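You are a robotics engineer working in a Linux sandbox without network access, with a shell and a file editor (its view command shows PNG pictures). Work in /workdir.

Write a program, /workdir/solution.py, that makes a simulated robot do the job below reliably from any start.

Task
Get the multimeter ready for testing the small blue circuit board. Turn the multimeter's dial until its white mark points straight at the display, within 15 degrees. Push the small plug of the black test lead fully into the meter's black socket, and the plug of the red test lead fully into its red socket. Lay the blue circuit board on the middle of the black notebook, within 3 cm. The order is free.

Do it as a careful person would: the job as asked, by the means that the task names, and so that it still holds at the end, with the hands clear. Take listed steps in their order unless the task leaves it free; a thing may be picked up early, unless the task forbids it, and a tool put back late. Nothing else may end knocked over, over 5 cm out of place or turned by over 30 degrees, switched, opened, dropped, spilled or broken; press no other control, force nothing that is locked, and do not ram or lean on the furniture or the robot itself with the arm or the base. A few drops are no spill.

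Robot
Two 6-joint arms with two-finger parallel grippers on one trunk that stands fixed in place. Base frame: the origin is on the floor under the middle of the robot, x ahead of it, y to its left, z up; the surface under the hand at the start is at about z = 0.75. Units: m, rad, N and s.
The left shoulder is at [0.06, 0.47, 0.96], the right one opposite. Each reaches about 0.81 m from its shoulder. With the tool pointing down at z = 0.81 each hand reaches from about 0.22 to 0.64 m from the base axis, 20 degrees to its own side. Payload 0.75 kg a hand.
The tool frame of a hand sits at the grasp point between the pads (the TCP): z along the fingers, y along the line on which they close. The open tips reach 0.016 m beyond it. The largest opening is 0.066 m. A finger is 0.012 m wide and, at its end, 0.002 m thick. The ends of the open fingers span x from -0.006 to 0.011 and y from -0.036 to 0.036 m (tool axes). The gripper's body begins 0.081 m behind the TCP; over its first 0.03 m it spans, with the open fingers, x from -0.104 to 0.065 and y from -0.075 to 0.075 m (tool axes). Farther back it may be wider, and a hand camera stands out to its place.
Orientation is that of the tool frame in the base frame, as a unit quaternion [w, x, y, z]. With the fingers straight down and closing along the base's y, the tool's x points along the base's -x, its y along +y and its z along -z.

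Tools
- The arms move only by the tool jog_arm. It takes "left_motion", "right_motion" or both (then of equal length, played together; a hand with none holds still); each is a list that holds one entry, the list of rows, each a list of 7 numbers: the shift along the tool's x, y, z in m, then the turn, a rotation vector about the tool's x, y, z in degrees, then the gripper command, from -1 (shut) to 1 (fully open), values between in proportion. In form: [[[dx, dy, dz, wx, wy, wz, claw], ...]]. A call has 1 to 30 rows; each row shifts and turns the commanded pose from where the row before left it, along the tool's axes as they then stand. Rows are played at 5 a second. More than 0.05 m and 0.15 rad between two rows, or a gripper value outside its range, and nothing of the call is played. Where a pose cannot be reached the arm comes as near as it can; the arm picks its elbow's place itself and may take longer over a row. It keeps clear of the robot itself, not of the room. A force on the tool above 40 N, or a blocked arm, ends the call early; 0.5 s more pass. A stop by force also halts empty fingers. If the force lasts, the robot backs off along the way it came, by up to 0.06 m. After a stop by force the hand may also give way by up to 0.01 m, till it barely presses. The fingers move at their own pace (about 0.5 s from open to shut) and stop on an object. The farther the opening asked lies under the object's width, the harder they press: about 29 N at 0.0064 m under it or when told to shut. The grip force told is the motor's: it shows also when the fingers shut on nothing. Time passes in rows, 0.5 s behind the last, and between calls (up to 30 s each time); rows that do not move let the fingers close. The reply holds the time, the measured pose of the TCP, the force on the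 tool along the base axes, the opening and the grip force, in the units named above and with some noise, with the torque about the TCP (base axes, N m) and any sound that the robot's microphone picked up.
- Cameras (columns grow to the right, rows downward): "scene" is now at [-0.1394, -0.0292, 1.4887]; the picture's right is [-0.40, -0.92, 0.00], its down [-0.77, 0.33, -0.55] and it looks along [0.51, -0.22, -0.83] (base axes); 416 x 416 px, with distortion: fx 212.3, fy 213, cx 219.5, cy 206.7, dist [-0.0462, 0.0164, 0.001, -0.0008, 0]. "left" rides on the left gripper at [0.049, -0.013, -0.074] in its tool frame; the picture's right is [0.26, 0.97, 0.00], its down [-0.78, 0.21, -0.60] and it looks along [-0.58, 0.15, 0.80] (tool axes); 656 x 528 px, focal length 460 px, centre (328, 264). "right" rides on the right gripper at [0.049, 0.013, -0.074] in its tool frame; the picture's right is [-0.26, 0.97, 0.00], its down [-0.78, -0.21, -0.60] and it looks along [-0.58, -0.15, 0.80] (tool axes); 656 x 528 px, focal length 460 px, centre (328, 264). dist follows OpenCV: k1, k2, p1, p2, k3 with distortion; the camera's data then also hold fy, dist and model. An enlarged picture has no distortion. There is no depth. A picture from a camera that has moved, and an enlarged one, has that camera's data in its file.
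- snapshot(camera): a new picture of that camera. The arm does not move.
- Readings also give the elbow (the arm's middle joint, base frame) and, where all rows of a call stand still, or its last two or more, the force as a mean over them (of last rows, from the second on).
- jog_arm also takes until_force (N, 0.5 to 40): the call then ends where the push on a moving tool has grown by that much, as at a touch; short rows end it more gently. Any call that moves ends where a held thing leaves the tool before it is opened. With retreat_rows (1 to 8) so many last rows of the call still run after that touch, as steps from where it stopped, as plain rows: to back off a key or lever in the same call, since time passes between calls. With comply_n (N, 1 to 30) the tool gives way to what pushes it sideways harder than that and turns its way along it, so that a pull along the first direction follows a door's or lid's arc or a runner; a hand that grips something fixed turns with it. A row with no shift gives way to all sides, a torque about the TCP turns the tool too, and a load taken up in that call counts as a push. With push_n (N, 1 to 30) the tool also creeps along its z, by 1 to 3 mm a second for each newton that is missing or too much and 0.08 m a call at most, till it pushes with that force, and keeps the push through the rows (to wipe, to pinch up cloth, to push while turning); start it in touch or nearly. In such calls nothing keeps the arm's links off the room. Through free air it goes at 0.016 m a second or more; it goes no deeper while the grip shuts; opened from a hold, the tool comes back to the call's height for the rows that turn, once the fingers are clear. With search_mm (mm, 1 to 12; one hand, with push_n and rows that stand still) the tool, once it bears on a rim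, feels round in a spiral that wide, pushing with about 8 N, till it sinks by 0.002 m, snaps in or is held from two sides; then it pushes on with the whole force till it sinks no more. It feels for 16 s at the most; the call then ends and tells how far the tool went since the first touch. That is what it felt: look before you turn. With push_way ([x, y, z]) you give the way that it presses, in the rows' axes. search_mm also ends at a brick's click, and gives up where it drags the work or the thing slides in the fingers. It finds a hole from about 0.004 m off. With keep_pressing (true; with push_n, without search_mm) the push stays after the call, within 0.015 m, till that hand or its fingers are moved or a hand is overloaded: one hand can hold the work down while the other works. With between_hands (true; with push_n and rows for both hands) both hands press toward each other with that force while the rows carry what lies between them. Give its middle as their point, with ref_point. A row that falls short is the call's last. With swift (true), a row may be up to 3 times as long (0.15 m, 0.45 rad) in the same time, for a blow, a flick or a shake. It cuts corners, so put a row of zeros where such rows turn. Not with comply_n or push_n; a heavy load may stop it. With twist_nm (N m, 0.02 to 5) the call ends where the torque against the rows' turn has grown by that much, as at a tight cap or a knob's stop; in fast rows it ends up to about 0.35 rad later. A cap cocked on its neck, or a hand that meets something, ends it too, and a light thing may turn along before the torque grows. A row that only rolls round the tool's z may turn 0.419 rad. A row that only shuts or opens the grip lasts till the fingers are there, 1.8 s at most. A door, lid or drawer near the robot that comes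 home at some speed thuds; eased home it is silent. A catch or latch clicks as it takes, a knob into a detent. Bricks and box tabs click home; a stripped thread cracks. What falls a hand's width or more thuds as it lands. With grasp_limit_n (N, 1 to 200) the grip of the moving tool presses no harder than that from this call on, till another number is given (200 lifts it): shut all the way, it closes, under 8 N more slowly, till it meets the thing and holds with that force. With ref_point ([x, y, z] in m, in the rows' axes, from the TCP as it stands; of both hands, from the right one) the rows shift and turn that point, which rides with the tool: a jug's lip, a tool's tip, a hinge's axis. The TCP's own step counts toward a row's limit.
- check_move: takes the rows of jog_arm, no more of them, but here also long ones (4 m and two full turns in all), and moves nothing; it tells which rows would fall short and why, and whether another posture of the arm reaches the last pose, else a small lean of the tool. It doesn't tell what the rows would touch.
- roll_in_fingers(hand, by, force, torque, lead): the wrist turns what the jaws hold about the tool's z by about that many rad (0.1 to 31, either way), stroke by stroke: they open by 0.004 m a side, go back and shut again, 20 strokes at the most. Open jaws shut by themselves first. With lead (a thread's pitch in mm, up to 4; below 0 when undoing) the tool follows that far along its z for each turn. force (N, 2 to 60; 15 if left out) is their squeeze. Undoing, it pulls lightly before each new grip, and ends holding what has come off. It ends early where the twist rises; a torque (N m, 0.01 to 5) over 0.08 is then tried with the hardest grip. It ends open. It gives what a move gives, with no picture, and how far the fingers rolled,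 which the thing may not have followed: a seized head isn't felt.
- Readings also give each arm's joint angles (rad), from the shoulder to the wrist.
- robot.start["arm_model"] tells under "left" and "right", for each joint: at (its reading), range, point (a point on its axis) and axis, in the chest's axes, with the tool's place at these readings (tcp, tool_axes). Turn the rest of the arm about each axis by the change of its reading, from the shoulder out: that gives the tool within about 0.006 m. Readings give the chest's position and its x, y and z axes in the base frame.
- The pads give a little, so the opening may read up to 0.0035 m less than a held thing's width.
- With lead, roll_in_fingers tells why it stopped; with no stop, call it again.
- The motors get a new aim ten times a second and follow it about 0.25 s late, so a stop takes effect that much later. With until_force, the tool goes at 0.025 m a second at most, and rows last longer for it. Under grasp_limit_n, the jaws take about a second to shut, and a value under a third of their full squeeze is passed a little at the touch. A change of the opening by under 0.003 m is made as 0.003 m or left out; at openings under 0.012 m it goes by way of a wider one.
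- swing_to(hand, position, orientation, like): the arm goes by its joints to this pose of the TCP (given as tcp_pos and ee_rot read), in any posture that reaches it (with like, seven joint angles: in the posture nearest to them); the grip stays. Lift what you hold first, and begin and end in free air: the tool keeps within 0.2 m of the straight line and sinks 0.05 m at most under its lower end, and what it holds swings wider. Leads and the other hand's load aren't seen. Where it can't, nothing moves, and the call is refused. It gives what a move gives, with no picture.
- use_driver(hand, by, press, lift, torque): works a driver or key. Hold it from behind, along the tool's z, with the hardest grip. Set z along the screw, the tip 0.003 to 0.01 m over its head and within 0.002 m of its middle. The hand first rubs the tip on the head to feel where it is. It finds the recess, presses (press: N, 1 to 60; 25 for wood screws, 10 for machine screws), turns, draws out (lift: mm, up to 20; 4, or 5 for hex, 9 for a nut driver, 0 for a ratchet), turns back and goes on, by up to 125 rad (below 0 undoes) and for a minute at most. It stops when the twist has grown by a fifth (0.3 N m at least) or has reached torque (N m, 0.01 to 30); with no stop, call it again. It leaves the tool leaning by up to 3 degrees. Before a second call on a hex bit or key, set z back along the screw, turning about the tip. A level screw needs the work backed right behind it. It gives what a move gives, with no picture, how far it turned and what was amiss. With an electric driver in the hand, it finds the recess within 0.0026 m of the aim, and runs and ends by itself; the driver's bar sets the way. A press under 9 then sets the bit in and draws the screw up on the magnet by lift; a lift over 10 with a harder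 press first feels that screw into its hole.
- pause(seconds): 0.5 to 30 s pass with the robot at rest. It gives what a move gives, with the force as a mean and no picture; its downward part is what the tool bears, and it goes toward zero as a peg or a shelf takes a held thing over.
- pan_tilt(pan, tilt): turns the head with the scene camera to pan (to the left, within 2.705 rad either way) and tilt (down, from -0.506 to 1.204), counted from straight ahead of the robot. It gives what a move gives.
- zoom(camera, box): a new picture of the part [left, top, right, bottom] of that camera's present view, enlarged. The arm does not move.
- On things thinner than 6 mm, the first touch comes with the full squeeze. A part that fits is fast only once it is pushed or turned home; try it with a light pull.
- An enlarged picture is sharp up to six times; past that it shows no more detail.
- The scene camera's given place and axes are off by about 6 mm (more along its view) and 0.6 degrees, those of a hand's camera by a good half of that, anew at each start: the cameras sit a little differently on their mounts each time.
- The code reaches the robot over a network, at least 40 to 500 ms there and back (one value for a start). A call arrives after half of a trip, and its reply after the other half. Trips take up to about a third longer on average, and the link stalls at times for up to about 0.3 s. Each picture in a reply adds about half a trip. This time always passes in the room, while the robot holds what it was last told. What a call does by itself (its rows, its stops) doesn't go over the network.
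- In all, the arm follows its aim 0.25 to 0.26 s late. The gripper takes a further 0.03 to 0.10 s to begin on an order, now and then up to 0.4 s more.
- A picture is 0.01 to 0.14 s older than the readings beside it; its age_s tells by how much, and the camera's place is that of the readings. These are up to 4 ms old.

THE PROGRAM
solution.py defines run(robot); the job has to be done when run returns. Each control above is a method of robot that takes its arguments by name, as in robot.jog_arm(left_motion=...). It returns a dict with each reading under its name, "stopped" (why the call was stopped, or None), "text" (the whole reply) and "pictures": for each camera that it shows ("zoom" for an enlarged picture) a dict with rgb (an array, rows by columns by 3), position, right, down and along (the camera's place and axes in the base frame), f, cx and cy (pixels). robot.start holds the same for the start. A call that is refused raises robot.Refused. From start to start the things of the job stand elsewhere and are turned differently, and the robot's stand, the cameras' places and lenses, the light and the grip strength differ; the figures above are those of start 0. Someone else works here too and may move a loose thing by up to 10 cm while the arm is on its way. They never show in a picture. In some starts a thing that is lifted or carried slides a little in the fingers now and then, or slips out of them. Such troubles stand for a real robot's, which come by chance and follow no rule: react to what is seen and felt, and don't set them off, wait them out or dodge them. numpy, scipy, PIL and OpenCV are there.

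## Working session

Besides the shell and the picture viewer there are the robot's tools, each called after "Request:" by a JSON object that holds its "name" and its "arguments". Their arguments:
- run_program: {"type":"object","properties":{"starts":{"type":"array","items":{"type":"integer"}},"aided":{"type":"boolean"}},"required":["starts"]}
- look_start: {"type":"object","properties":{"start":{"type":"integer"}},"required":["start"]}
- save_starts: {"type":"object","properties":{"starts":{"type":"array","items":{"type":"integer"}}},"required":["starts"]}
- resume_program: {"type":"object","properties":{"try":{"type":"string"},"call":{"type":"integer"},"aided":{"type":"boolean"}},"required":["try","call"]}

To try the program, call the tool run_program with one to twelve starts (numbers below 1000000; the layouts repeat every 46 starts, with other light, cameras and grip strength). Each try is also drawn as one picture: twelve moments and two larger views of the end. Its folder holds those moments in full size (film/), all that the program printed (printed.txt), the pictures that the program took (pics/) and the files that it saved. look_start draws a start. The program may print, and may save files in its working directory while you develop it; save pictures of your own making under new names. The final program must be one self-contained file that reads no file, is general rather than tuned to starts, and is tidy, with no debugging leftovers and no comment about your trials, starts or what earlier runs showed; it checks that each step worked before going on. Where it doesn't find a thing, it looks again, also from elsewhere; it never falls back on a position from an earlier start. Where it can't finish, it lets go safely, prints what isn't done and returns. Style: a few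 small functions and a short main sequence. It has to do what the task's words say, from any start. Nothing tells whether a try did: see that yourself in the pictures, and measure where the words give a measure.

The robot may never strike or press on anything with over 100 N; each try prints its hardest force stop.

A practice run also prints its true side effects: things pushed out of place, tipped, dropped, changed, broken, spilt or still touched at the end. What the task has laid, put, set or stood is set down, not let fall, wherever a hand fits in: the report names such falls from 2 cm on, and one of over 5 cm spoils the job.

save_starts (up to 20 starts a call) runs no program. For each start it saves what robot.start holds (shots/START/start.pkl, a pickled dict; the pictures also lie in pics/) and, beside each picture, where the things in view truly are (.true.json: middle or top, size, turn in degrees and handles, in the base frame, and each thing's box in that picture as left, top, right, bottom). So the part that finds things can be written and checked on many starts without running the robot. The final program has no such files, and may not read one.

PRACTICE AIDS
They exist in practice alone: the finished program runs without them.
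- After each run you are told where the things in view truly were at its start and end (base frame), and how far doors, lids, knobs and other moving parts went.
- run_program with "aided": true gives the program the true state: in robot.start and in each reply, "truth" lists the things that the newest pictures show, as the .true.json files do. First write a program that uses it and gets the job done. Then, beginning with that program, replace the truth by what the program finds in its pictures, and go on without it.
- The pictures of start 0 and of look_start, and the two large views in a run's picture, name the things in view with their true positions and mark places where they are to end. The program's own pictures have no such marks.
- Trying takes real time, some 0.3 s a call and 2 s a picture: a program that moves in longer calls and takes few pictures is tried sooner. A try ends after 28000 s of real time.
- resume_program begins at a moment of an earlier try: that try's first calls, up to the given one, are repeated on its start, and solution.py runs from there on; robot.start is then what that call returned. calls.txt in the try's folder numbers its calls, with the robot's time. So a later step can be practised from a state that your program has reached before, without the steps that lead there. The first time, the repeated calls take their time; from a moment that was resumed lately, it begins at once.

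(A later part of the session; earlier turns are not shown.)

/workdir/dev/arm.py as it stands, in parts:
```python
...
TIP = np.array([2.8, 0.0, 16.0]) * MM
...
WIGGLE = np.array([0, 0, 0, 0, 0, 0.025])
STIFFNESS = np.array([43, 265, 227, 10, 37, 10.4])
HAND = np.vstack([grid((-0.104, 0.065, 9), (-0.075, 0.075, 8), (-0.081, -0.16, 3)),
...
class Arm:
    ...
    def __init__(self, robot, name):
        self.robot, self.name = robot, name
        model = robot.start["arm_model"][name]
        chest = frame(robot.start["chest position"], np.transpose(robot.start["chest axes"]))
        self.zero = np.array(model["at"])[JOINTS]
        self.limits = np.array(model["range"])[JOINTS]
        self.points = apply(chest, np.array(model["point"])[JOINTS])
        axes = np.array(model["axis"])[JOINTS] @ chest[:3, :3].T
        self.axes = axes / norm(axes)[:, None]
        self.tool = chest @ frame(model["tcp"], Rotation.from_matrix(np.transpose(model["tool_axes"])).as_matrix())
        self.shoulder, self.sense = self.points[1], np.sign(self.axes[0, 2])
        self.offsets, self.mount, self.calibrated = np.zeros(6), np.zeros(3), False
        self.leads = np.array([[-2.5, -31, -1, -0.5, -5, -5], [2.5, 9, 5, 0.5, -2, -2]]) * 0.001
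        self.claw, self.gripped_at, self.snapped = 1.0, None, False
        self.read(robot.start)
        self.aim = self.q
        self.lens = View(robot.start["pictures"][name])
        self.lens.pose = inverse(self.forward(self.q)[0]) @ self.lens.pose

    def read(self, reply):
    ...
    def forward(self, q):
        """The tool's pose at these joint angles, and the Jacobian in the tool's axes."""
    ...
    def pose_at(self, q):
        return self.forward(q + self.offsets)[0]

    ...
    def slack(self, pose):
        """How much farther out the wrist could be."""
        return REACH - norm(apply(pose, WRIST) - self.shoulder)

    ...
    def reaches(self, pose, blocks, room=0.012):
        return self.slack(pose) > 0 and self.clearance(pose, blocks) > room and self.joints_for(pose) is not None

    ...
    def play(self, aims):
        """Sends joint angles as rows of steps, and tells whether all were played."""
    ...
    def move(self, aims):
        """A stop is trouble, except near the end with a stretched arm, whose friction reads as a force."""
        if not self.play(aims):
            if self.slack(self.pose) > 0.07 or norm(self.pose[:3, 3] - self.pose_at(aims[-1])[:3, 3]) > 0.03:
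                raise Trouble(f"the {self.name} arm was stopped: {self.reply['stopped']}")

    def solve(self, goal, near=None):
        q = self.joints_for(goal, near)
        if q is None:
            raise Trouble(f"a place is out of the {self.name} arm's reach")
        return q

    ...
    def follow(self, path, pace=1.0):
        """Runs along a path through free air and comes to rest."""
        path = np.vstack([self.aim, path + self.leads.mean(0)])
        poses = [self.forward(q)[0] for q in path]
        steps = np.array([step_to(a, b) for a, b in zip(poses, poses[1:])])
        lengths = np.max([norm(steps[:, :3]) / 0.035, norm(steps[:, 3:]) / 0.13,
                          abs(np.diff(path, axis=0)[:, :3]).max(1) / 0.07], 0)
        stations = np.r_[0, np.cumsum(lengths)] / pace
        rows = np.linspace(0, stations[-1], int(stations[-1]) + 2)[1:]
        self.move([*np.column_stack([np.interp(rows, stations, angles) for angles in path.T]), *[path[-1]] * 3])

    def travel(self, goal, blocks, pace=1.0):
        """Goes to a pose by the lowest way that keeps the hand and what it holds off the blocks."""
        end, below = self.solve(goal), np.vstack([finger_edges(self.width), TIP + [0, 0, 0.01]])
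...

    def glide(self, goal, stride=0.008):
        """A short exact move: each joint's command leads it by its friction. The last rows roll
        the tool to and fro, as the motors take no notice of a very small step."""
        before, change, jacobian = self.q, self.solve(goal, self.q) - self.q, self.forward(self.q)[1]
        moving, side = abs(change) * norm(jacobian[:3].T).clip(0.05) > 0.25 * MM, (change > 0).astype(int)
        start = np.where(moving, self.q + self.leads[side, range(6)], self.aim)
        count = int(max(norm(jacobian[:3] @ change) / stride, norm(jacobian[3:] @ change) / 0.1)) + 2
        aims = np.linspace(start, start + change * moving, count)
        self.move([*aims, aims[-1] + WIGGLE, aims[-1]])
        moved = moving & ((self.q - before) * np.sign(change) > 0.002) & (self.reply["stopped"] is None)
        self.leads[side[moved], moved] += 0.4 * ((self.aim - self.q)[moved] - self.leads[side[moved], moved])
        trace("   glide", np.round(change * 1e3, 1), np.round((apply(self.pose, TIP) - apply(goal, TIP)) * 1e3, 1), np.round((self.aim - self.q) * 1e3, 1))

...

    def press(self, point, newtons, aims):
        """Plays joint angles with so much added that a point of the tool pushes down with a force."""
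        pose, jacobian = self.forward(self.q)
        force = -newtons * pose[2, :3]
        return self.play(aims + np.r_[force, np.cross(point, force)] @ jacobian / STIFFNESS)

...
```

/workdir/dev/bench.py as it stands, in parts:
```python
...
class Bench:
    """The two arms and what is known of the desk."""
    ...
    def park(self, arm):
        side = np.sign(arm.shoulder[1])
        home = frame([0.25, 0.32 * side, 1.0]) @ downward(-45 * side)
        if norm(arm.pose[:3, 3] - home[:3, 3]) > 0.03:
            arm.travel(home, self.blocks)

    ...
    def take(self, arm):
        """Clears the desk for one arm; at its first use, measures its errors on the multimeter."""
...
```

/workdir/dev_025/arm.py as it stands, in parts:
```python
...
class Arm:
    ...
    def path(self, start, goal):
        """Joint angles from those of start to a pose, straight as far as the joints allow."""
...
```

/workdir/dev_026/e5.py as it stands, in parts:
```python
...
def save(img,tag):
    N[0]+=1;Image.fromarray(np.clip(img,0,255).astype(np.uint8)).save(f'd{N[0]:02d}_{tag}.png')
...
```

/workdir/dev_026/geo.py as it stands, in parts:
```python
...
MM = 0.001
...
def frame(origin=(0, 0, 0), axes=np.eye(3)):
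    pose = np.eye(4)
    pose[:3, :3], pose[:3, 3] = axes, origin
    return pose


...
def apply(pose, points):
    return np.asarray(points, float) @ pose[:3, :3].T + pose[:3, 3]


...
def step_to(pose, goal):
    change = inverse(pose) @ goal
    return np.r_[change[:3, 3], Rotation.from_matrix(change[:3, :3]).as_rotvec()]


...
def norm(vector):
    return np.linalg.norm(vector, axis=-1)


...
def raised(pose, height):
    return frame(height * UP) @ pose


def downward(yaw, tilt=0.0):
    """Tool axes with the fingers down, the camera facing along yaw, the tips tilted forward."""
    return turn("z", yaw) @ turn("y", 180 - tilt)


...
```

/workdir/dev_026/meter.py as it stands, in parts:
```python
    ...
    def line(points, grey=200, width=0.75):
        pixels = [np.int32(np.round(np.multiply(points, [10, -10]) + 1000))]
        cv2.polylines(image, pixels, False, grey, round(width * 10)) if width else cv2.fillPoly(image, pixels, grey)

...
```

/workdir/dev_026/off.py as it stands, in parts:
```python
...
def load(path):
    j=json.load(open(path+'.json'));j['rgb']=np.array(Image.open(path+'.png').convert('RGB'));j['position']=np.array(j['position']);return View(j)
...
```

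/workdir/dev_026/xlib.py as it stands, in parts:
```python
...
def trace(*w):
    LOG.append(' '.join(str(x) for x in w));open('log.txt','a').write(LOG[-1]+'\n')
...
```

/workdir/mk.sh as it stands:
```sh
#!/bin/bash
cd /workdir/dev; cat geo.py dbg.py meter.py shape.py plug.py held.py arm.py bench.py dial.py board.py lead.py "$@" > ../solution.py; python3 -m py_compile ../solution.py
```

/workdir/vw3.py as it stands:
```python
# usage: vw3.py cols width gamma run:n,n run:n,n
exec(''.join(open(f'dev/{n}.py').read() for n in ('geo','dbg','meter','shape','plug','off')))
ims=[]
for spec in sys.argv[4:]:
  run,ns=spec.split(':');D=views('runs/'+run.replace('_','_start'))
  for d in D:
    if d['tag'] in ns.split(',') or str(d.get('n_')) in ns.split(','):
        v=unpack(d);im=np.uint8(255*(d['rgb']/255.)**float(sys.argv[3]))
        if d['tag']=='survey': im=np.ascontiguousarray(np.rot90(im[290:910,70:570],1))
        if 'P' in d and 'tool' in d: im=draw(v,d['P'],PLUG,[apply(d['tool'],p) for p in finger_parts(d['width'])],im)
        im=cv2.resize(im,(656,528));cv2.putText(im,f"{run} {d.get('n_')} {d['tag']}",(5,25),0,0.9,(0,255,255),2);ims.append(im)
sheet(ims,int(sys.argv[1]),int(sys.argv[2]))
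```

```bash
cd /workdir && grep -n -E "search_mm|push_n" -r dev/ runs/*/solution.py | cut -c1-220 | head; grep -l -E "search|spiral" runs/*/printed.txt runs/*/log.txt 2>/dev/null | head; grep -n -B16 -A10 "before push \[2.2 0.4 2.5\]" runs/027_start4/log.txt | cut -c1-200
```

```text
dev/e6.py:25:    a.play([a.command]*5,push_n=25,push_way=way,search_mm=5);tell(a,'search');trace(a.reply['text'])
runs/008_start1/solution.py:630:    a.play([a.command]*5,push_n=25,push_way=way,search_mm=5);tell(a,'search');trace(a.reply['text'])
runs/008_start1/printed.txt
101-keep 22 held
102-  travel left 0.84 [255.2  27.6 824.2] yaw 20.6 z [-0.134 -0.029 -0.991]
103-see held 1.38 [-0.3  0.  -0.1  0.1  0.8  0.3] 0.0078
104-keep 23 held
105-sight 23 [290.6  49.9 775.8] yaw -81.0 z [-0.002  0.001  1.   ]
106-keep 24 sight
107-   glide [  3.9  23.1  26.6  -2.8 -52.3  37.2] [ 2.2  1.2 -0.9] [ 2.   6.9  6.6  8.2  0.9 -8.5]
108-see held 1.32 [ 0.2  0.1  0.3  0.1  0.3 -0.4] 0.0078
109-keep 25 held
110-sight 26 [291.   49.3 775.3] yaw -81.2 z [ 0.005 -0.012  1.   ]
111-keep 26 sight
112-   glide [  5.1  18.7 -20.6   7.6  12.6   7.3] [ 3.   0.5 -0.3] [ 3.9  7.2 -1.6  9.   3.3 -9.1]
113-   glide [ 2.2  0.1 -0.6  9.2  5.7 -5. ] [ 1.7  0.4 -0.5] [ 2.7  6.  -0.5  8.3  1.6 -7.1]
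114-   glide [ 0.1 -1.1  0.7  8.5  1.7 -3. ] [ 0.7  0.8 -0.9] [  1.9 -32.1   6.7   6.9   1.4  -0.8]
115-   glide [-0.7 -1.1 -0.9  7.1  0.8  3.3] [ 2.3  0.7 -0. ] [ -1.1 -30.8  -0.9  10.1   2.2  -5.4]
116-   glide [  0.8   9.3   3.2  11.1 -10.2  -3.1] [1.8 1.2 0.7] [ 3.1 11.9  1.9  9.8  4.  -3.9]
117:before push [2.2 0.4 2.5] socket [259.5  30.3 776. ]
118-press 6 [261.3  32.9 775.2] None [260.1  31.6 797.4] yaw 22.7 z [-0.11  -0.012 -0.994] [ 2.3 -3.7 10.2] [0.3, 0.26, 0.04] 0.0078 30.8 []
119-press 11 [261.4  33.  775.2] None [260.1  31.7 797.4] yaw 22.6 z [-0.109 -0.011 -0.994] [ 1.5 -3.6 14.3] [0.18, 0.27, 0.06] 0.0078 31.0 []
120-press 16 [261.5  33.2 774.9] None [260.1  31.8 797.1] yaw 22.1 z [-0.101 -0.007 -0.995] [ 3.2 -5.5 19.9] [0.23, 0.29, -0.04] 0.0078 30.9 []
121-press 21 [261.3  33.4 774.7] None [259.8  32.  796.9] yaw 22.1 z [-0.101 -0.007 -0.995] [ 2.6 -9.3 21.3] [0.3, 0.08, -0.02] 0.0078 31.0 []
122-press 26 [261.3  33.5 774.4] None [259.8  32.1 796.7] yaw 22.1 z [-0.101 -0.007 -0.995] [ 3.1 -8.6 23.4] [0.17, 0.3, 0.07] 0.0078 31.3 []
123-press 31 [261.3  37.  767. ] None [259.7  35.3 789.2] yaw 21.5 z [-0.097  0.012 -0.995] [ 1.6 -5.7 24.2] [-0.3, -0.04, 0.07] 0.0078 31.0 []
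124-PUSH 31 False [ 1.6 -5.7 24.2]
125-sight 20 [290.6  51.9 775.4] yaw -81.8 z [ 0.008 -0.008  1.   ]
126-keep 27 sight
127-see held 1.34 [0.5 0.2 9.1 0.7 0.1 1.1] 0.0078
```

```bash
cd /workdir && python3 vw3.py 4 450 0.8 027_2:21,22,23,24,25 027_4:61,62,63,64,67,68,69; grep -A12 "keep 24 held" runs/027_start2/log.txt | cut -c1-150
```

```text
keep 24 held
  travel left 0.84 [336.8 -58.7 827.9] yaw 92.5 z [ 0.015 -0.366 -0.93 ]
TROUBLE the plug is not in the fingers
  travel left 0.81 [234.7  59.9 789.8] yaw -46.3 z [-0.253  0.267 -0.93 ]
   glide [  4.4  47.8   9.4   2.9 -32.   -4.2] [ 2.4 -1.9  3.7] [ 4.9 16.6  7.8  3.5 -2.6 -8.2]
  travel left 0.81 [ 250.  320. 1000.] yaw 135.0 z [ 0. -0. -1.]
keep 25 survey
meter 0.61 [370. -48. 776.] yaw -90.0 z [0. 0. 1.] [(array([0.42, 0.23]), array([0.89, 0.58]))]
keep 26 survey
guess 0.76 [230.6  69.  750. ] yaw -40.0 z [0. 0. 1.]
  travel left 0.81 [236.6  85.5 900.7] yaw 113.1 z [-0.134  0.315 -0.94 ]
see plug red 0.81 0.86 [231.8  65.  753.6] yaw -44.7 z [-0.071  0.112  0.991]
keep 27 plug
```

View /workdir/pics/m.png

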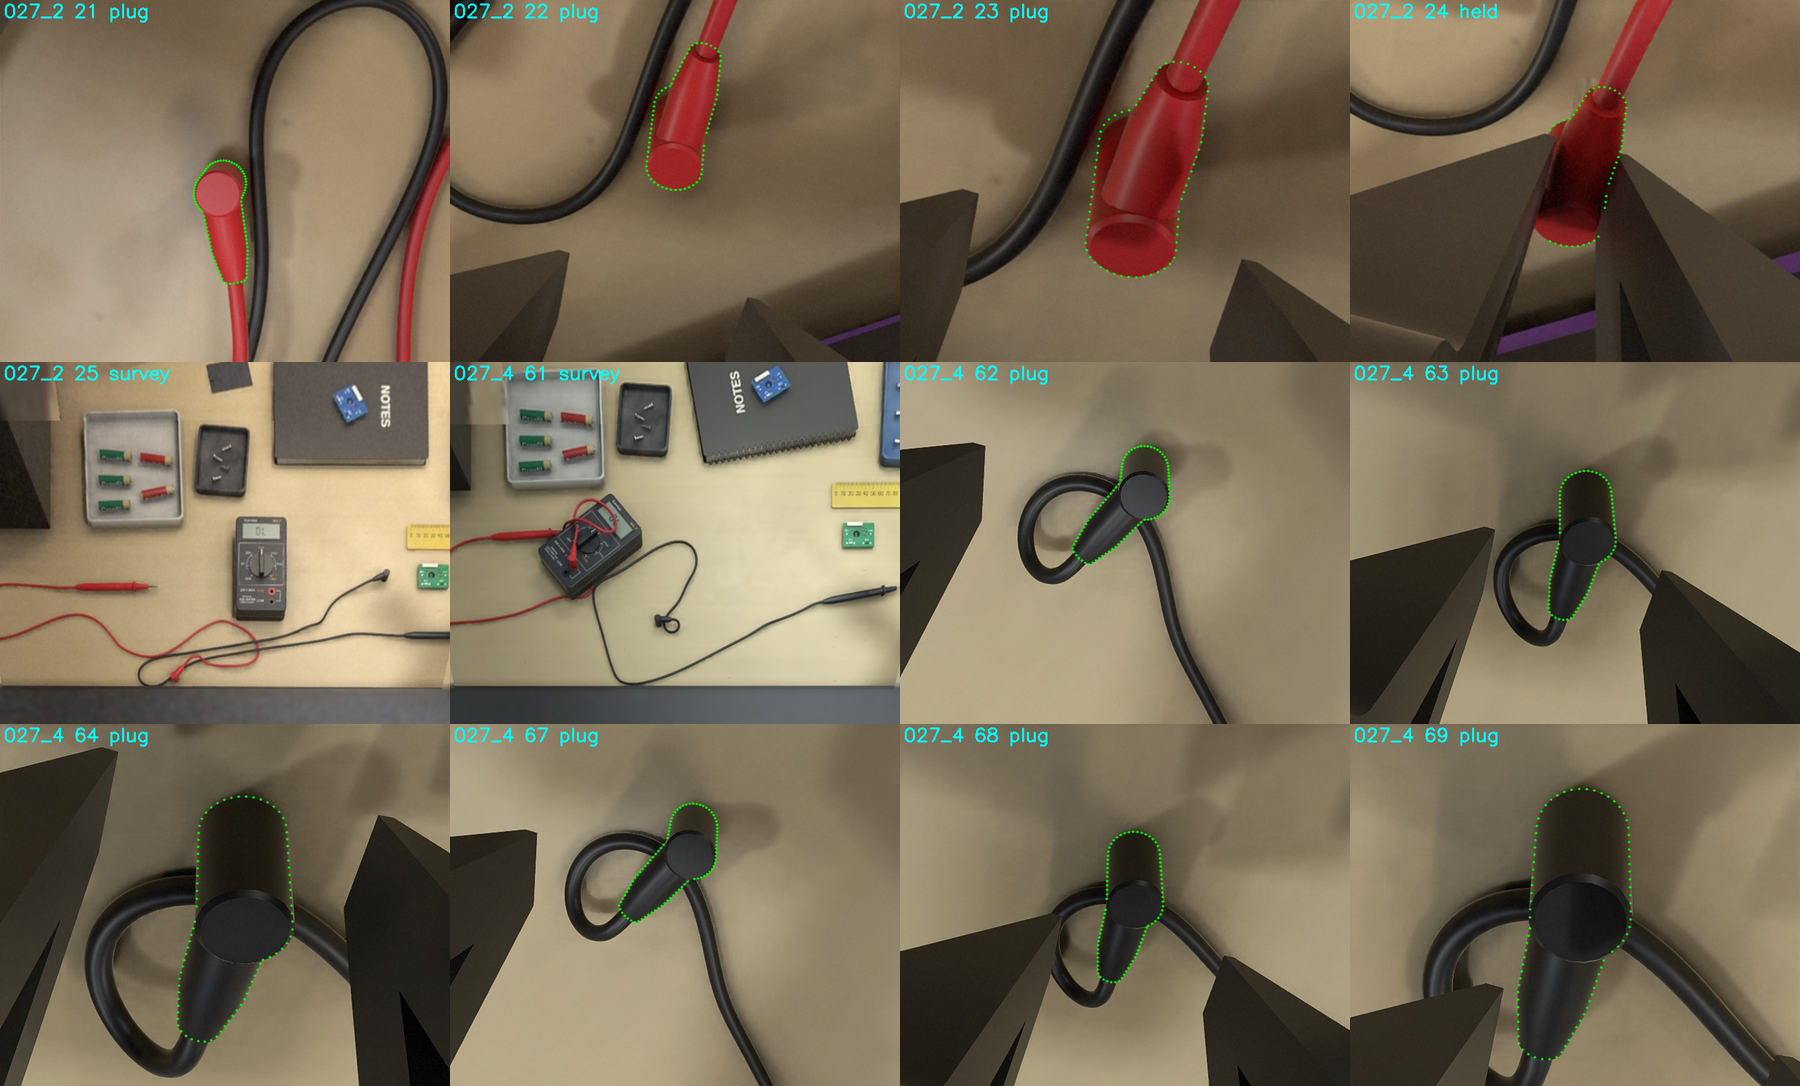

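```bash
cd /workdir && sed -n '/keep 62 plug/,/TROUBLE/p;/keep 67 plug/,/TROUBLE/p' runs/027_start4/log.txt | cut -c1-150; grep -A3 -E "^search" runs/008_start1/printed.txt | cut -c1-600 | head -12; grep -o -E "(felt|spiral|search)[^\n]*" runs/008_start1/printed.txt | head -3 | cut -c1-400
```

```text
keep 62 plug
PLAN black 0.4 left flip 0 tilt 12 swing 75
  travel left 0.81 [300.8  31.5 802.6] yaw 89.2 z [-0.003 -0.208 -0.978]
see plug black 0.65 0.54 [300.9  32.7 749.4] yaw -90.5 z [0.024 0.075 0.997]
keep 63 plug
   glide [ -5.4  42.4 -47.2  10.5  31.3   2.3] [-0.5  3.9 -6.5] [ -4.6  36.7 -54.7  13.5  79.7  -8.5]
   glide [ -2.8  11.2 -54.2   7.5  76.7 -11.1] [-1.1  4.6 -8.4] [ -3.4  37.5 -55.9   6.8  80.2  -3.1]
   glide [ -0.5   7.5 -55.4  -2.2  77.1   1.4] [ -0.6   6.1 -10.3] [ -3.3  37.  -55.4   8.7  78.3  -5.4]
   glide [ -0.2   3.9 -54.9   5.5  75.2  -0.8] [ -1.3   5.7 -10.9] [ -3.5  36.5 -53.8   9.   76.6  -1.1]
see plug black 0.72 0.6 [301.4  32.3 749. ] yaw -90.6 z [0.026 0.071 0.997]
keep 64 plug
   glide [ -0.5  30.1 -57.1   4.5  48.6  -2.7] [-0.6  5.9 -7.5] [ -2.1  43.9 -54.2   9.4  73.    5.4]
   glide [  1.    8.6 -53.7   1.   69.9   0.7] [ 2.  -1.9 -6.5] [  0.3  37.  -53.5   6.1  78.1   0.8]
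   glide [ -2.1  -1.8 -31.5  -2.4  75.1  -3.9] [ 7.1 -9.5 12.2] [ -4.4   1.9 -61.5   2.3  80.3   6.5]
   glide [ -1.3  32.5 -27.   -3.1  77.3   1.8] [  9.8 -12.1   6.8] [ -3.6  48.9 -51.8   6.9  78.5  -3.7]
plug shut None [311.3  22.5 778. ] yaw 89.2 z [ 0.045 -0.269 -0.962] [-5.   7.3  6.5] [-0.05, -0.08, 0.01] 0.0 24.8 []
TROUBLE the plug is not in the fingers
keep 67 plug
PLAN black 0.39 left flip 0 tilt 12 swing 75
  travel left 0.81 [300.5  31.9 802.5] yaw 88.8 z [-0.004 -0.208 -0.978]
see plug black 0.66 0.53 [300.7  33.  749.2] yaw -91.1 z [0.033 0.021 0.999]
keep 68 plug
   glide [ -5.9  28.  -25.8  16.9  34.7  -6. ] [ 6.9 -8.8 -1.7] [ -6.1  39.1 -58.4  14.8  79.1  -8.3]
   glide [ -3.   -3.4 -10.5   5.9  76.   -4.3] [  9.4 -13.3  11.7] [ -5.9   5.2 -63.3   9.8  81.5  -3.6]
   glide [ -1.6  22.9 -11.2  -1.4  78.5   0.3] [  8.7 -10.4   0.8] [ -4.4  39.  -55.9  11.5  75.9  -4.2]
   glide [-0.1 -2.1 -3.8  0.3 72.8 -0.2] [ 6.6 -7.9  6.1] [ -4.3   2.6 -58.1  13.5  79.1  -9.7]
see plug black 0.72 0.58 [300.2  32.4 748.8] yaw -91.1 z [0.033 0.033 0.999]
keep 69 plug
   glide [ 1.8 38.7 -6.1  7.  20.  -6.9] [ 2.2 -4.2 -1. ] [ -0.1  36.5 -54.    9.2  77.6  -0.4]
   glide [-1.6 -3.7 -0.4 -1.5 26.6  3.6] [ 4.6 -5.8  3.4] [ -4.3   0.3 -53.1  11.6  80.6  -4.5]
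   glide [-0.1  4.3  0.5  0.9 29.6 -0.5] [ 3.3 -4.4  0.4] [ -4.   37.  -52.4   8.4  76.3  -0.7]
   glide [ 0.2 -1.8  1.2 -2.3 25.4  3.3] [-6.9 12.4 -7.5] [ -4.3   6.6 -41.4   7.2  76.5  -0.7]
plug shut None [293.6  45.8 764.3] yaw 88.9 z [-0.014 -0.185 -0.983] [ 4.4 -8.2 -5.9] [-0.29, -0.14, 0.09] 0.0 23.9 []
TROUBLE the plug is not in the fingers
search stopped in row 5 (left hand): it sank and bears again, or is held from two sides; the commanded pose is now the measured one [436.4   6.8 800.2] yaw 91.1 z [ 0.067 -0.364 -0.929] [-4.7  4.6 -0.5] 0.008 28.3 ['the left tool went since the first touch: [0.0045, -0.0038, -0.0029]', 'heard: snap', 'stopped in row 5 (left hand): it sank and bears again, or is held from two sides; the commanded pose is now the measured one']
clock: 53.5
left_tcp_pos: [0.4414, 0.0207, 0.7938]
left_ee_rot: [0.137, 0.675, 0.721, -0.077]
search stopped i
```

```bash
cd /workdir && grep -n -E "travel|glide|TROUBLE|PUSH|HEARD" runs/027_start4/log.txt | sed -n '52,100p' | cut -c1-140
```

```text
159:  travel left 0.84 [260.8  34.5 825. ] yaw -127.6 z [ 0.078  0.118 -0.99 ]
164:   glide [ 14.2  41.8   7.3  -8.3 -51.9  29.7] [ 0.9  1.5 -1.4] [ 2.8  9.   2.2  7.2  1.2 -7.9]
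169:   glide [ -2.9  -2.5  13.4  18.6 -21.5 -15.2] [1.4 0.4 0.5] [ -1.5 -30.4   3.4   8.    1.   -7.4]
170:   glide [ 0.1  1.3 -1.2  7.5  1.  -6.4] [ 1.3  0.6 -0.8] [ -0.6   8.3  -1.2   8.7   1.9 -11.7]
171:   glide [ 1.  -1.3 -0.8  5.1  1.9 -8.2] [ 1.3 -0.   0.9] [  2.9 -29.8  -0.1  10.3   3.3  -9.9]
172:   glide [ 0.5  1.4  0.4  4.8  0.3 -6.4] [ 0.4 -0.2  0.8] [ 2.7 11.3 -1.5  6.5  4.5 -6.1]
173:   glide [  0.3  11.7   1.1   0.2 -10.   -0.9] [-0.5  1.2 -0.8] [ 2.4  8.8  1.3  6.5 -0.6 -5.9]
176:HEARD ['heard: snap']
178:PUSH 11 True [ 4.2 -6.2 14.9]
181:TROUBLE the multimeter is not where it was seen
182:  travel left 0.84 [356.4 147.6 789. ] yaw -178.4 z [ 0.208  0.003 -0.978]
183:   glide [ -3.6  64.2  10.5 -21.  -47.5  23.6] [ 5.9 -7.4 19.9] [-1.9 50.4 10.3  2.4 -7.7 -3. ]
184:  travel left 0.95 [ 250.  320. 1000.] yaw 135.0 z [ 0. -0. -1.]
191:TROUBLE a place is out of both cameras' reach
198:TROUBLE a place is out of both cameras' reach
205:TROUBLE a place is out of both cameras' reach
212:TROUBLE a place is out of both cameras' reach
219:TROUBLE a place is out of both cameras' reach
226:TROUBLE a place is out of both cameras' reach
231:  travel right 0.81 [ 425.4 -208.   812.6] yaw -142.6 z [-0.272 -0.208 -0.94 ]
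235:  travel right 0.81 [ 409.1 -185.6  803.9] yaw -137.2 z [ 0.153  0.141 -0.978]
238:   glide [  0.8  26.9  17.7   2.7 -60.1   0.3] [-1.  -0.9 -0.1] [  1.7  17.6   1.4   9.6  -4.7 -12. ]
241:   glide [ -0.4  27.8   1.6   4.2 -31.5 -13.8] [-1.5 -1.6 -1.7] [  2.   14.8   0.3   9.7  -6.4 -11.6]
242:   glide [-0.2 -1.7 -3.2  4.  -2.2 -3.3] [1.2 0.8 4. ] [  1.9 -20.9  -6.2   7.7  -3.3  -4.8]
243:   glide [-0.2 10.1 -2.3  2.   1.8  3.5] [-0.7 -0.  -0.3] [ 2.5 15.9 -5.2  0.2 -2.   5.7]
248:  travel right 0.81 [300.3  29.1 793.3] yaw -90.1 z [-0.002  0.198 -0.98 ]
251:   glide [  3.1  37.6  -2.   13.7 -26.9 -10.6] [ 0.4 -3.4 -5. ] [  3.7   8.9  -7.4  14.2  -5.1 -10.1]
252:   glide [ 1.2 -6.9 -3.5  7.7 -0.7 -0.5] [ 0.4 -1.4 -2.2] [  2.6 -29.4  -6.9  15.1  -1.7 -11.5]
253:   glide [  0.1  10.6  -2.    6.9 -11.2  -4.1] [ 0.4 -0.2 -0.1] [  2.6  13.5  -5.1  13.9  -2.6 -10.7]
255:  travel right 0.81 [ 250. -320. 1000.] yaw -135.0 z [ 0.  0. -1.]
258:  travel left 0.81 [308.3  43.8 809.9] yaw 118.8 z [-0.042  0.076 -0.996]
262:  travel left 0.81 [300.8  31.5 802.6] yaw 89.2 z [-0.003 -0.208 -0.978]
265:   glide [ -5.4  42.4 -47.2  10.5  31.3   2.3] [-0.5  3.9 -6.5] [ -4.6  36.7 -54.7  13.5  79.7  -8.5]
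266:   glide [ -2.8  11.2 -54.2   7.5  76.7 -11.1] [-1.1  4.6 -8.4] [ -3.4  37.5 -55.9   6.8  80.2  -3.1]
267:   glide [ -0.5   7.5 -55.4  -2.2  77.1   1.4] [ -0.6   6.1 -10.3] [ -3.3  37.  -55.4   8.7  78.3  -5.4]
268:   glide [ -0.2   3.9 -54.9   5.5  75.2  -0.8] [ -1.3   5.7 -10.9] [ -3.5  36.5 -53.8   9.   76.6  -1.1]
271:   glide [ -0.5  30.1 -57.1   4.5  48.6  -2.7] [-0.6  5.9 -7.5] [ -2.1  43.9 -54.2   9.4  73.    5.4]
272:   glide [  1.    8.6 -53.7   1.   69.9   0.7] [ 2.  -1.9 -6.5] [  0.3  37.  -53.5   6.1  78.1   0.8]
273:   glide [ -2.1  -1.8 -31.5  -2.4  75.1  -3.9] [ 7.1 -9.5 12.2] [ -4.4   1.9 -61.5   2.3  80.3   6.5]
274:   glide [ -1.3  32.5 -27.   -3.1  77.3   1.8] [  9.8 -12.1   6.8] [ -3.6  48.9 -51.8   6.9  78.5  -3.7]
276:TROUBLE the plug is not in the fingers
277:  travel left 0.81 [ 250.  320. 1000.] yaw 135.0 z [ 0. -0. -1.]
282:  travel left 0.81 [309.7  43.8 809.9] yaw 119.0 z [-0.042  0.076 -0.996]
286:  travel left 0.81 [300.5  31.9 802.5] yaw 88.8 z [-0.004 -0.208 -0.978]
289:   glide [ -5.9  28.  -25.8  16.9  34.7  -6. ] [ 6.9 -8.8 -1.7] [ -6.1  39.1 -58.4  14.8  79.1  -8.3]
290:   glide [ -3.   -3.4 -10.5   5.9  76.   -4.3] [  9.4 -13.3  11.7] [ -5.9   5.2 -63.3   9.8  81.5  -3.6]
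291:   glide [ -1.6  22.9 -11.2  -1.4  78.5   0.3] [  8.7 -10.4   0.8] [ -4.4  39.  -55.9  11.5  75.9  -4.2]
292:   glide [-0.1 -2.1 -3.8  0.3 72.8 -0.2] [ 6.6 -7.9  6.1] [ -4.3   2.6 -58.1  13.5  79.1  -9.7]
295:   glide [ 1.8 38.7 -6.1  7.  20.  -6.9] [ 2.2 -4.2 -1. ] [ -0.1  36.5 -54.    9.2  77.6  -0.4]
```

```bash
cd /workdir && cat > dev/e16.py <<'E'
def run(robot):
    b=Bench(robot);rng=np.random.default_rng(int(abs(robot.start['left_tcp_pos'][0])*1e4));D=[]
    for arm in b.arms: b.park(arm)
    for arm in b.arms:
        b.take(arm)
        for k in range(4):
            while True:
                P=frame([rng.uniform(.26,.42),rng.uniform(-.1,.1),0.87])@downward(rng.uniform(-180,180),rng.choice([2,12,22]))
                if arm.reaches(P,b.blocks) and arm.slack(P)>0.03 and arm.reaches(raised(P,-0.03),b.blocks):break
            arm.travel(P,b.blocks);D.append((arm.name,k,'travel',arm.q,arm.aim,arm.q,arm.aim,0*arm.q,arm.forward(arm.q)[1]))
            for h in (14,17,19,21,23,23,23,12,15,18,21,23):
                G=frame([*rng.normal(0,0.0008,2),-h*MM])@P;q0,a0=arm.q,arm.aim;ch=arm.solve(G,arm.q)-arm.q
                arm.glide(G);D.append((arm.name,k,'glide',q0,a0,arm.q,arm.aim,ch,arm.forward(arm.q)[1]))
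                if h==17:
                    q0=arm.q;arm.play([arm.aim]*5);D.append((arm.name,k,'wait',q0,arm.aim,arm.q,arm.aim,0*ch,arm.forward(arm.q)[1]))
    pickle.dump(D,open('data.pkl','wb'))
E
./mk.sh xlib.py e16.py
```

```text
(no output)
```

Request:
{"name": "run_program", "arguments": {"starts": [1,4,9], "aided": true}}

```text
start 1: the program ran to its end; ended at 204 s after 115 calls; force stops 0; side effects: none; picture: runs/028_start1/film.png
truly, at the start (base frame, m): range dial middle [0.417, 0.065, 0.78], turned to 45.0 degrees (shut 0.0, open 270.0); multimeter middle [0.417, 0.069, 0.763], turned 4.0 degrees; test lead plug middle [0.38, -0.029, 0.757], turned -94.0 degrees; salvaged circuit board middle [0.42, -0.127, 0.754], turned -109.0 degrees; notebook middle [0.583, -0.048, 0.756], turned -89.0 degrees; test probe middle [0.341, -0.21, 0.756], turned -90.0 degrees; spare circuit board middle [0.42, -0.19, 0.754], turned -90.0 degrees; test lead middle [0.35, 0.198, 0.752]; test probe middle [0.403, 0.24, 0.755], turned -89.0 degrees; ruler middle [0.476, -0.31, 0.751], turned -90.0 degrees; glass fuse middle [0.542, -0.253, 0.757], turned -98.0 degrees; small battery middle [0.529, 0.188, 0.759], turned -78.0 degrees; case screw middle [0.552, 0.107, 0.756], turned 50.0 degrees; small battery middle [0.511, 0.246, 0.759], turned -87.0 degrees; case screw middle [0.566, 0.097, 0.756], turned -50.0 degrees; steel parts dish middle [0.35, -0.43, 0.771], turned -90.0 degrees
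truly, at the end (base frame, m): range dial middle [0.417, 0.065, 0.78], turned to 45.0 degrees (shut 0.0, open 270.0); multimeter middle [0.417, 0.069, 0.763], turned 4.0 degrees; test lead plug middle [0.38, -0.029, 0.757], turned -94.0 degrees; salvaged circuit board middle [0.42, -0.127, 0.754], turned -109.0 degrees; notebook middle [0.583, -0.048, 0.756], turned -89.0 degrees; test lead middle [0.35, 0.198, 0.752]; case screw middle [0.552, 0.107, 0.756], turned 50.0 degrees; case screw middle [0.566, 0.097, 0.756], turned -50.0 degrees; screw tray middle [0.575, 0.1, 0.756], turned -94.0 degrees; test lead middle [0.226, -0.034, 0.684]; spare circuit board middle [0.42, -0.19, 0.754], turned -90.0 degrees; case screw middle [0.579, 0.106, 0.756], turned 5.0 degrees; small battery middle [0.529, 0.188, 0.759], turned -78.0 degrees; test probe middle [0.341, -0.21, 0.756], turned -90.0 degrees; case screw middle [0.594, 0.094, 0.756], turned -10.0 degrees; test probe middle [0.403, 0.24, 0.755], turned -89.0 degrees
truly, parts that move: range dial turns from 0 (shut) to 270 (open) degrees: 45 at the start, 45 to 45 on the way, 45 at the end

start 4: the program ran to its end; ended at 205 s after 116 calls; force stops 0; side effects: none; picture: runs/028_start4/film.png
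truly, at the start (base frame, m): range dial middle [0.293, 0.042, 0.78], turned to 45.0 degrees (shut 0.0, open 270.0); test lead plug middle [0.408, -0.195, 0.757], turned 59.0 degrees; multimeter middle [0.297, 0.042, 0.763], turned -83.0 degrees; test lead plug middle [0.445, 0.1, 0.757], turned -105.0 degrees; salvaged circuit board middle [0.281, -0.157, 0.754], turned 53.0 degrees; notebook middle [0.609, -0.122, 0.756], turned 10.0 degrees; spare circuit board middle [0.42, -0.24, 0.754], turned -90.0 degrees; test probe middle [0.342, -0.26, 0.755], turned -90.0 degrees; ruler middle [0.476, -0.36, 0.751], turned -90.0 degrees; glass fuse middle [0.542, -0.302, 0.757], turned -98.0 degrees; blown fuse middle [0.582, -0.304, 0.757], turned -88.0 degrees; power resistor middle [0.536, -0.408, 0.758], turned -84.0 degrees; test probe middle [0.402, 0.19, 0.755], turned -89.0 degrees; steel parts dish middle [0.35, -0.48, 0.771], turned -90.0 degrees; test lead middle [0.322, -0.042, 0.752]; parts tray middle [0.585, -0.37, 0.758], turned -92.0 degrees
truly, at the end (base frame, m): range dial middle [0.293, 0.042, 0.78], turned to 45.0 degrees (shut 0.0, open 270.0); multimeter middle [0.297, 0.042, 0.763], turned -83.0 degrees; test lead plug middle [0.445, 0.1, 0.757], turned -105.0 degrees; salvaged circuit board middle [0.281, -0.157, 0.754], turned 53.0 degrees; notebook middle [0.609, -0.122, 0.756], turned 10.0 degrees; test lead middle [0.322, -0.042, 0.752]; test probe middle [0.342, -0.26, 0.755], turned -90.0 degrees; case screw middle [0.552, 0.058, 0.756], turned 50.0 degrees; spare circuit board middle [0.42, -0.24, 0.754], turned -90.0 degrees; test probe middle [0.402, 0.19, 0.755], turned -89.0 degrees; case screw middle [0.566, 0.047, 0.756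], turned -50.0 degrees; screw tray middle [0.575, 0.05, 0.756], turned -94.0 degrees; small battery middle [0.529, 0.138, 0.759], turned -78.0 degrees; case screw middle [0.579, 0.056, 0.756], turned 5.0 degrees; case screw middle [0.593, 0.044, 0.756], turned -10.0 degrees; test lead middle [0.416, 0.233, 0.757]
truly, parts that move: range dial turns from 0 (shut) to 270 (open) degrees: 45 at the start, 45 to 45 on the way, 45 at the end

start 9: the program ran to its end; ended at 209 s after 115 calls; force stops 0; side effects: none; picture: runs/028_start9/film.png
truly, at the start (base frame, m): range dial middle [0.386, 0.045, 0.78], turned to 45.0 degrees (shut 0.0, open 270.0); multimeter middle [0.385, 0.041, 0.763], turned 168.0 degrees; salvaged circuit board middle [0.405, -0.08, 0.754], turned 131.0 degrees; notebook middle [0.59, -0.097, 0.756], turned -78.0 degrees; test lead middle [0.309, 0.236, 0.752]; test probe middle [0.348, 0.24, 0.755], turned -90.0 degrees; small battery middle [0.479, 0.188, 0.759], turned -78.0 degrees; small battery middle [0.461, 0.246, 0.759], turned -87.0 degrees; case screw middle [0.502, 0.108, 0.756], turned 50.0 degrees; spare circuit board middle [0.37, -0.19, 0.754], turned -90.0 degrees; small battery middle [0.495, 0.245, 0.759], turned -91.0 degrees; case screw middle [0.516, 0.097, 0.756], turned -50.0 degrees; small battery middle [0.524, 0.189, 0.759], turned -98.0 degrees; test probe middle [0.292, -0.21, 0.755], turned -90.0 degrees; battery tray middle [0.51, 0.22, 0.758], turned -88.0 degrees; case screw middle [0.529, 0.106, 0.756], turned 5.0 degrees
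truly, at the end (base frame, m): range dial middle [0.386, 0.045, 0.78], turned to 45.0 degrees (shut 0.0, open 270.0); test lead plug middle [0.315, -0.106, 0.757], turned -32.0 degrees; multimeter middle [0.385, 0.041, 0.763], turned 168.0 degrees; test lead plug middle [0.241, 0.051, 0.757], turned -122.0 degrees; salvaged circuit board middle [0.405, -0.08, 0.754], turned 131.0 degrees; notebook middle [0.59, -0.097, 0.756], turned -78.0 degrees; spare circuit board middle [0.37, -0.19, 0.754], turned -90.0 degrees; test probe middle [0.292, -0.21, 0.755], turned -90.0 degrees; test lead middle [0.206, -0.001, 0.732]; ruler middle [0.426, -0.31, 0.751], turned -90.0 degrees; case screw middle [0.516, 0.097, 0.756], turned -50.0 degrees; case screw middle [0.502, 0.108, 0.756], turned 50.0 degrees; screw tray middle [0.525, 0.1, 0.756], turned -94.0 degrees; test lead middle [0.309, 0.236, 0.752]; case screw middle [0.543, 0.094, 0.756], turned -10.0 degrees; case screw middle [0.529, 0.106, 0.756], turned 5.0 degrees
truly, parts that move: range dial turns from 0 (shut) to 270 (open) degrees: 45 at the start, 45 to 45 on the way, 45 at the end
```

```bash
cd /workdir && python3 - <<'E'
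import pickle,numpy as np
try:
    import matplotlib;print('mpl')
except Exception as e: print(e)
from PIL import Image,ImageDraw
np.set_printoptions(suppress=True,linewidth=200,precision=1)
W=Image.new('RGB',(1800,1260),'white');d=ImageDraw.Draw(W)
for r,s in enumerate((1,9)):
  D=pickle.load(open(f'runs/028_start{s}/data.pkl','rb'))
  for j in range(6):
    y0=105+j*210;sc=2.6 if j==1 else 6
    for v in (-10,0,10): d.line([(r*900,y0-v*sc),(r*900+890,y0-v*sc)],fill='#ddd' if v else '#888')
    for i,(n,k,kind,q0,a0,q,a,ch,J) in enumerate(D):
        m=(q-q0)[j]*1e3;l=(a-q)[j]*1e3+(10 if j==1 else 0);x=r*900+5+i*7.8
        if kind=='travel': d.line([(x,y0-100),(x,y0+100)],fill='#aaa')
        c='black' if kind=='travel' else 'orange' if kind=='wait' else 'red' if m>1.8 else 'blue' if m<-1.8 else 'green'
        d.ellipse([x-3,y0-l*sc-3,x+3,y0-l*sc+3],fill=c)
W.save('pics/m.png')
E=[]
for s in (1,4,9):
  D=pickle.load(open(f'runs/028_start{s}/data.pkl','rb'))
  E+=[J[:3]*((q-q0-ch))*1e3 for n,k,kind,q0,a0,q,a,ch,J in D if kind=='glide']
E=np.array(E);print('rms per joint (tool xyz)\n',np.sqrt((E**2).mean(0)),'\ntotal',np.sqrt((E.sum(2)**2).mean(0)))
print('wait',np.array([(q-q0)*1e3 for n,k,kind,q0,a0,q,a,ch,J in D if kind=='wait']))
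E
```

```text
No module named 'matplotlib'
rms per joint (tool xyz)
 [[0.4 0.4 0.9 0.5 0.5 0. ]
 [0.4 0.2 0.8 0.4 0.4 0. ]
 [0.1 1.3 0.9 0.  0.  0. ]] 
total [0.9 0.8 1.1]
wait [[-0.5 -1.5  2.   0.1 -2.7 -1.3]
 [ 0.   0.3 -0.3 -0.6 -1.5  0.2]
 [-0.1  1.2 -1.7 -0.   0.6 -0.1]
 [-0.1  0.9 -0.5 -0.2  1.   0. ]
 [ 0.3  0.6  0.2 -0.9 -0.3 -0.6]
 [-0.2 -0.   1.6  0.1 -1.2 -0.5]
 [-0.3  1.1  0.8  1.5  0.6 -3. ]
 [-0.4  0.   1.4 -0.  -0.7 -0.5]]
```

View /workdir/pics/m.png

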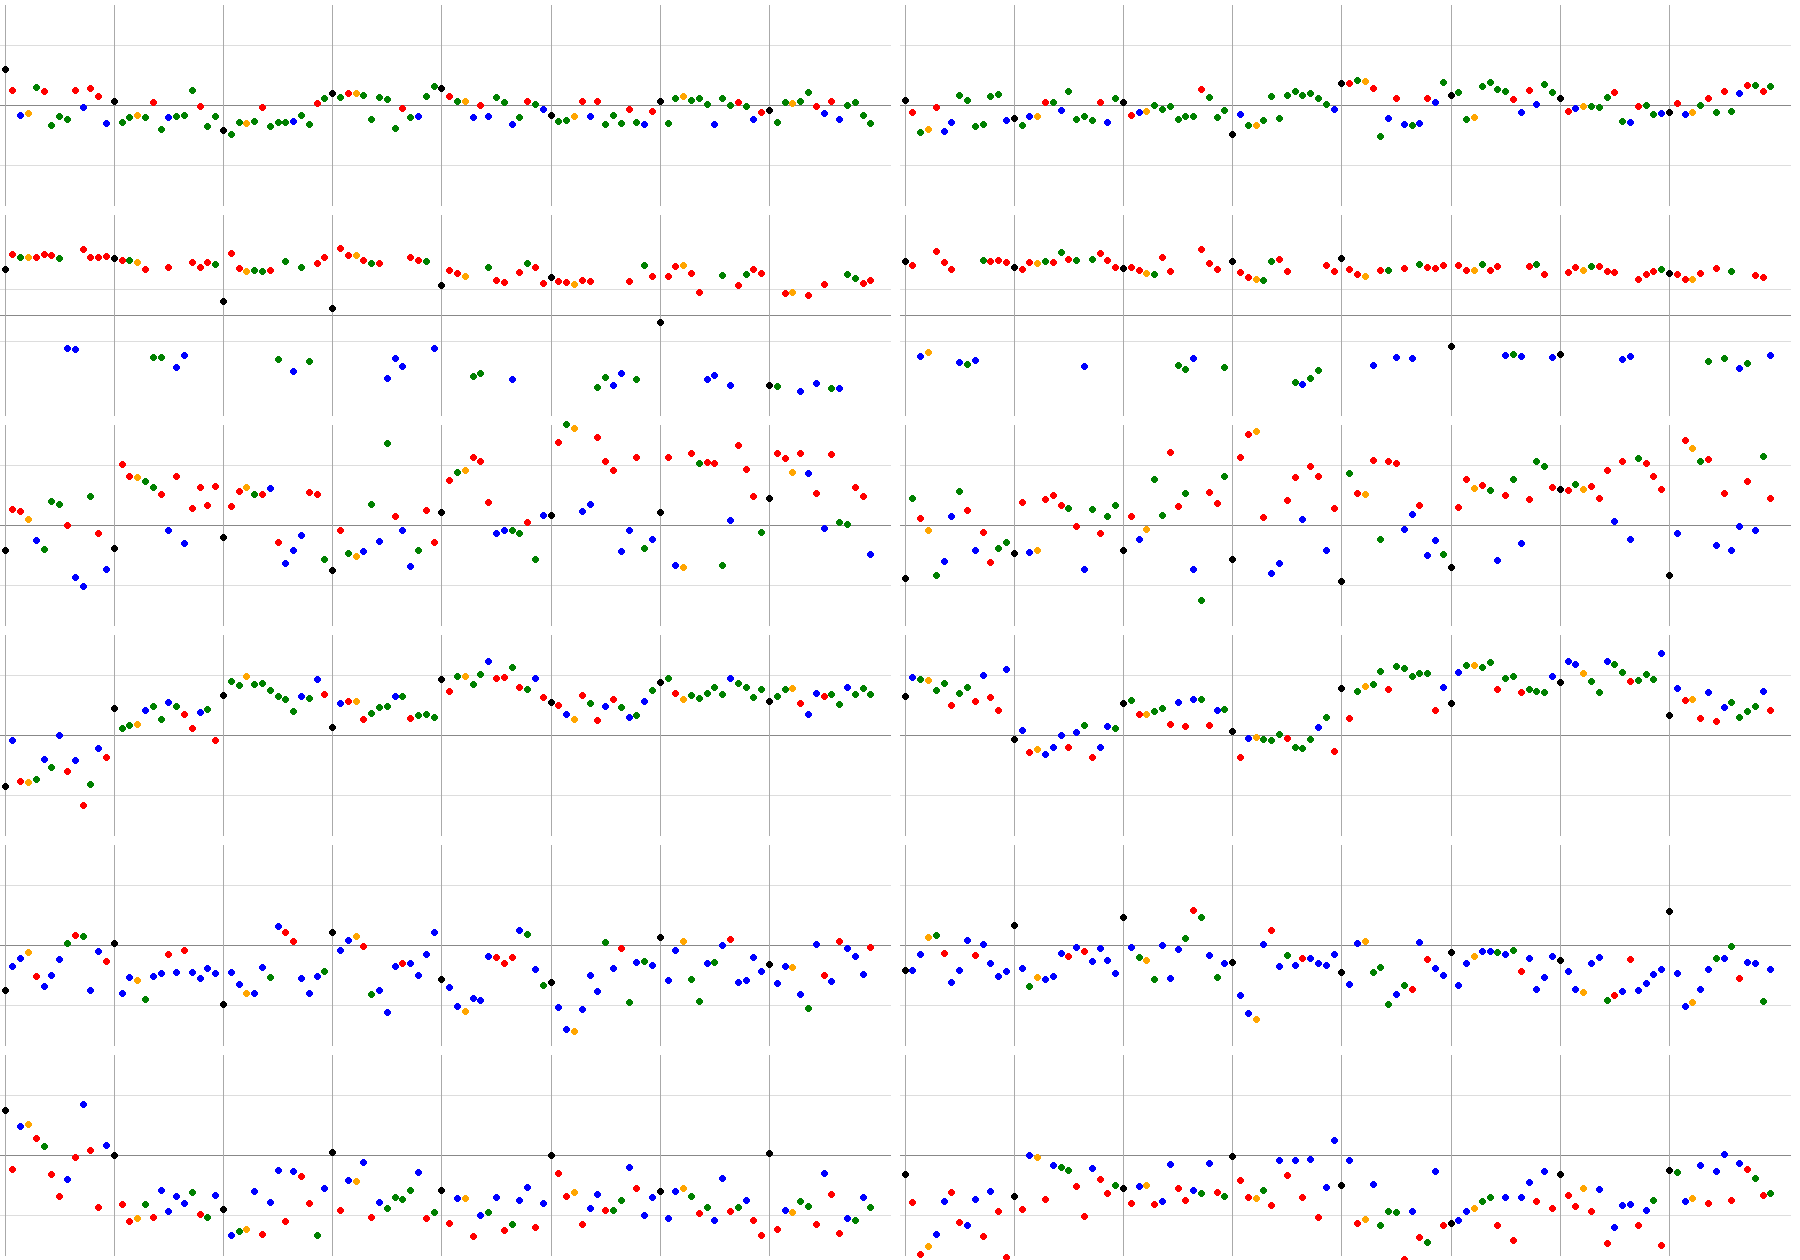

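```bash
cd /workdir && python3 - <<'E'
s=open('dev/arm.py').read()
a=s.index('    def glide(self');b=s.index('    def press(self')
s=s[:a]+'''    def turn_joints(self, change):
        """A short exact move, in which each sticky joint's command leads it by its friction. The last
        rows roll the tool to and fro, as the motors take no notice of a very small step."""
        before, jacobian = self.q, self.forward(self.q)[1]
        lead = self.aim - self.q
        edge = self.sag + FRICTION * np.sign(change)
        start = self.q + np.where((abs(lead - edge) > FRICTION / 3) & (change != 0), edge, lead)
        aims = np.linspace(start, start + change, int(norm(jacobian[:3] @ change) / 0.008) + 2)
        self.move([*aims, aims[-1] + WIGGLE, aims[-1]])
        moved = (self.q - before) * np.sign(change) > 0.002
        self.sag += 0.5 * moved * np.clip(self.aim - self.q - edge, -0.005, 0.005)
        self.sag[3:] = (self.aim - self.q)[3:]

    def glide(self, goal):
        self.turn_joints(self.solve(goal, self.q) - self.q)
        trace("   glide", np.round((apply(self.pose, TIP) - apply(goal, TIP)) * 1e3, 1), np.round((self.aim - self.q) * 1e3, 1))

    def nudge(self, point, target):
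        """Brings a point of the tool to a target near by, with the shoulder and the smooth wrist joints."""
        miss = target - apply(self.pose, point)
        joints = [1, 3, 4] if abs(miss[2]) > 0.7 * MM else [3, 4]
        rates = np.array([apply(self.pose_at(self.q + 0.001 * np.eye(6)[k]), point) - apply(self.pose, point) for k in joints])
        self.turn_joints(np.linalg.lstsq(rates.T / 0.001, miss, rcond=None)[0] @ np.eye(6)[joints])
        trace("   nudge", np.round(miss * 1e3, 1), np.round((apply(self.pose, point) - target) * 1e3, 1), np.round((self.aim - self.q) * 1e3, 1))

    def settle(self, goal, tolerance=MM, point=TIP):
        if norm(step_to(self.pose, goal) / [0.008, 0.008, 0.008, 0.04, 0.04, 0.04]) > 1:
            self.glide(goal)
        for _ in range(4):
            if norm((apply(self.pose, point) - apply(goal, point)) * [1, 1, 0.5]) < tolerance:
                break
            self.nudge(point, apply(goal, point))

'''+s[b:]
s=s.replace('''        self.leads = np.array([[-2.5, -31, -1, -0.5, -5, -5], [2.5, 9, 5, 0.5, -2, -2]]) * 0.001
''','''        self.sag = np.array([0, -11, 2, 0, -4, -5]) * 0.001
''')
s=s.replace('''STIFFNESS =''','''FRICTION = np.array([2, 19.5, 4.5, 0, 0, 0]) * 0.001
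STIFFNESS =''')
s=s.replace('self.leads.mean(0)','self.sag')
s=s.replace('''*[path[-1]] * 3])
''','''*[path[-1]] * 3])
        self.aim = self.q + self.sag + np.clip(self.aim - self.q - self.sag, -FRICTION - 0.008, FRICTION + 0.008)
        self.sag[3:] = (self.aim - self.q)[3:]
''')
open('dev/arm.py','w').write(s)
s=open('dev/e16.py').read()
a=s.index("            for h in");b=s.index("    pickle.dump")
s=s[:a]+'''            for i,h in enumerate((14,16,18,20,22,22,22,12,15,18,20,22)):
                G=frame([*rng.normal(0,0.0008,2),-h*MM])@P;m=apply(G,TIP)-apply(arm.pose,TIP)
                arm.glide(G) if i in(0,7) else arm.nudge(TIP,apply(G,TIP))
                D.append((arm.name,k,i,m,apply(arm.pose,TIP)-apply(G,TIP),step_to(arm.pose,G)[3:]))
'''+s[b:]
s=s.replace(";D.append((arm.name,k,'travel',arm.q,arm.aim,arm.q,arm.aim,0*arm.q,arm.forward(arm.q)[1]))","")
open('dev/e16.py','w').write(s)
E
./mk.sh xlib.py e16.py
cat > a34.py <<'E'
import pickle,numpy as np,sys,glob
np.set_printoptions(suppress=True,linewidth=200,precision=2)
D=sum((pickle.load(open(f,'rb')) for f in glob.glob(f'runs/{sys.argv[1]}_*/data.pkl')),[])
for i in sorted({d[2] for d in D}):
    E=np.array([d[4] for d in D if d[2]==i])*1e3;l=np.linalg.norm(E[:,:2],axis=1)
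    print(i,'lat rms',np.sqrt((l**2).mean()).round(2),'max',l.max().round(2),'z mean/sd',E[:,2].mean().round(2),E[:,2].std().round(2),'tilt',np.degrees(np.mean([np.linalg.norm(d[5]) for d in D if d[2]==i])).round(1))
E
```

```text
(no output)
```

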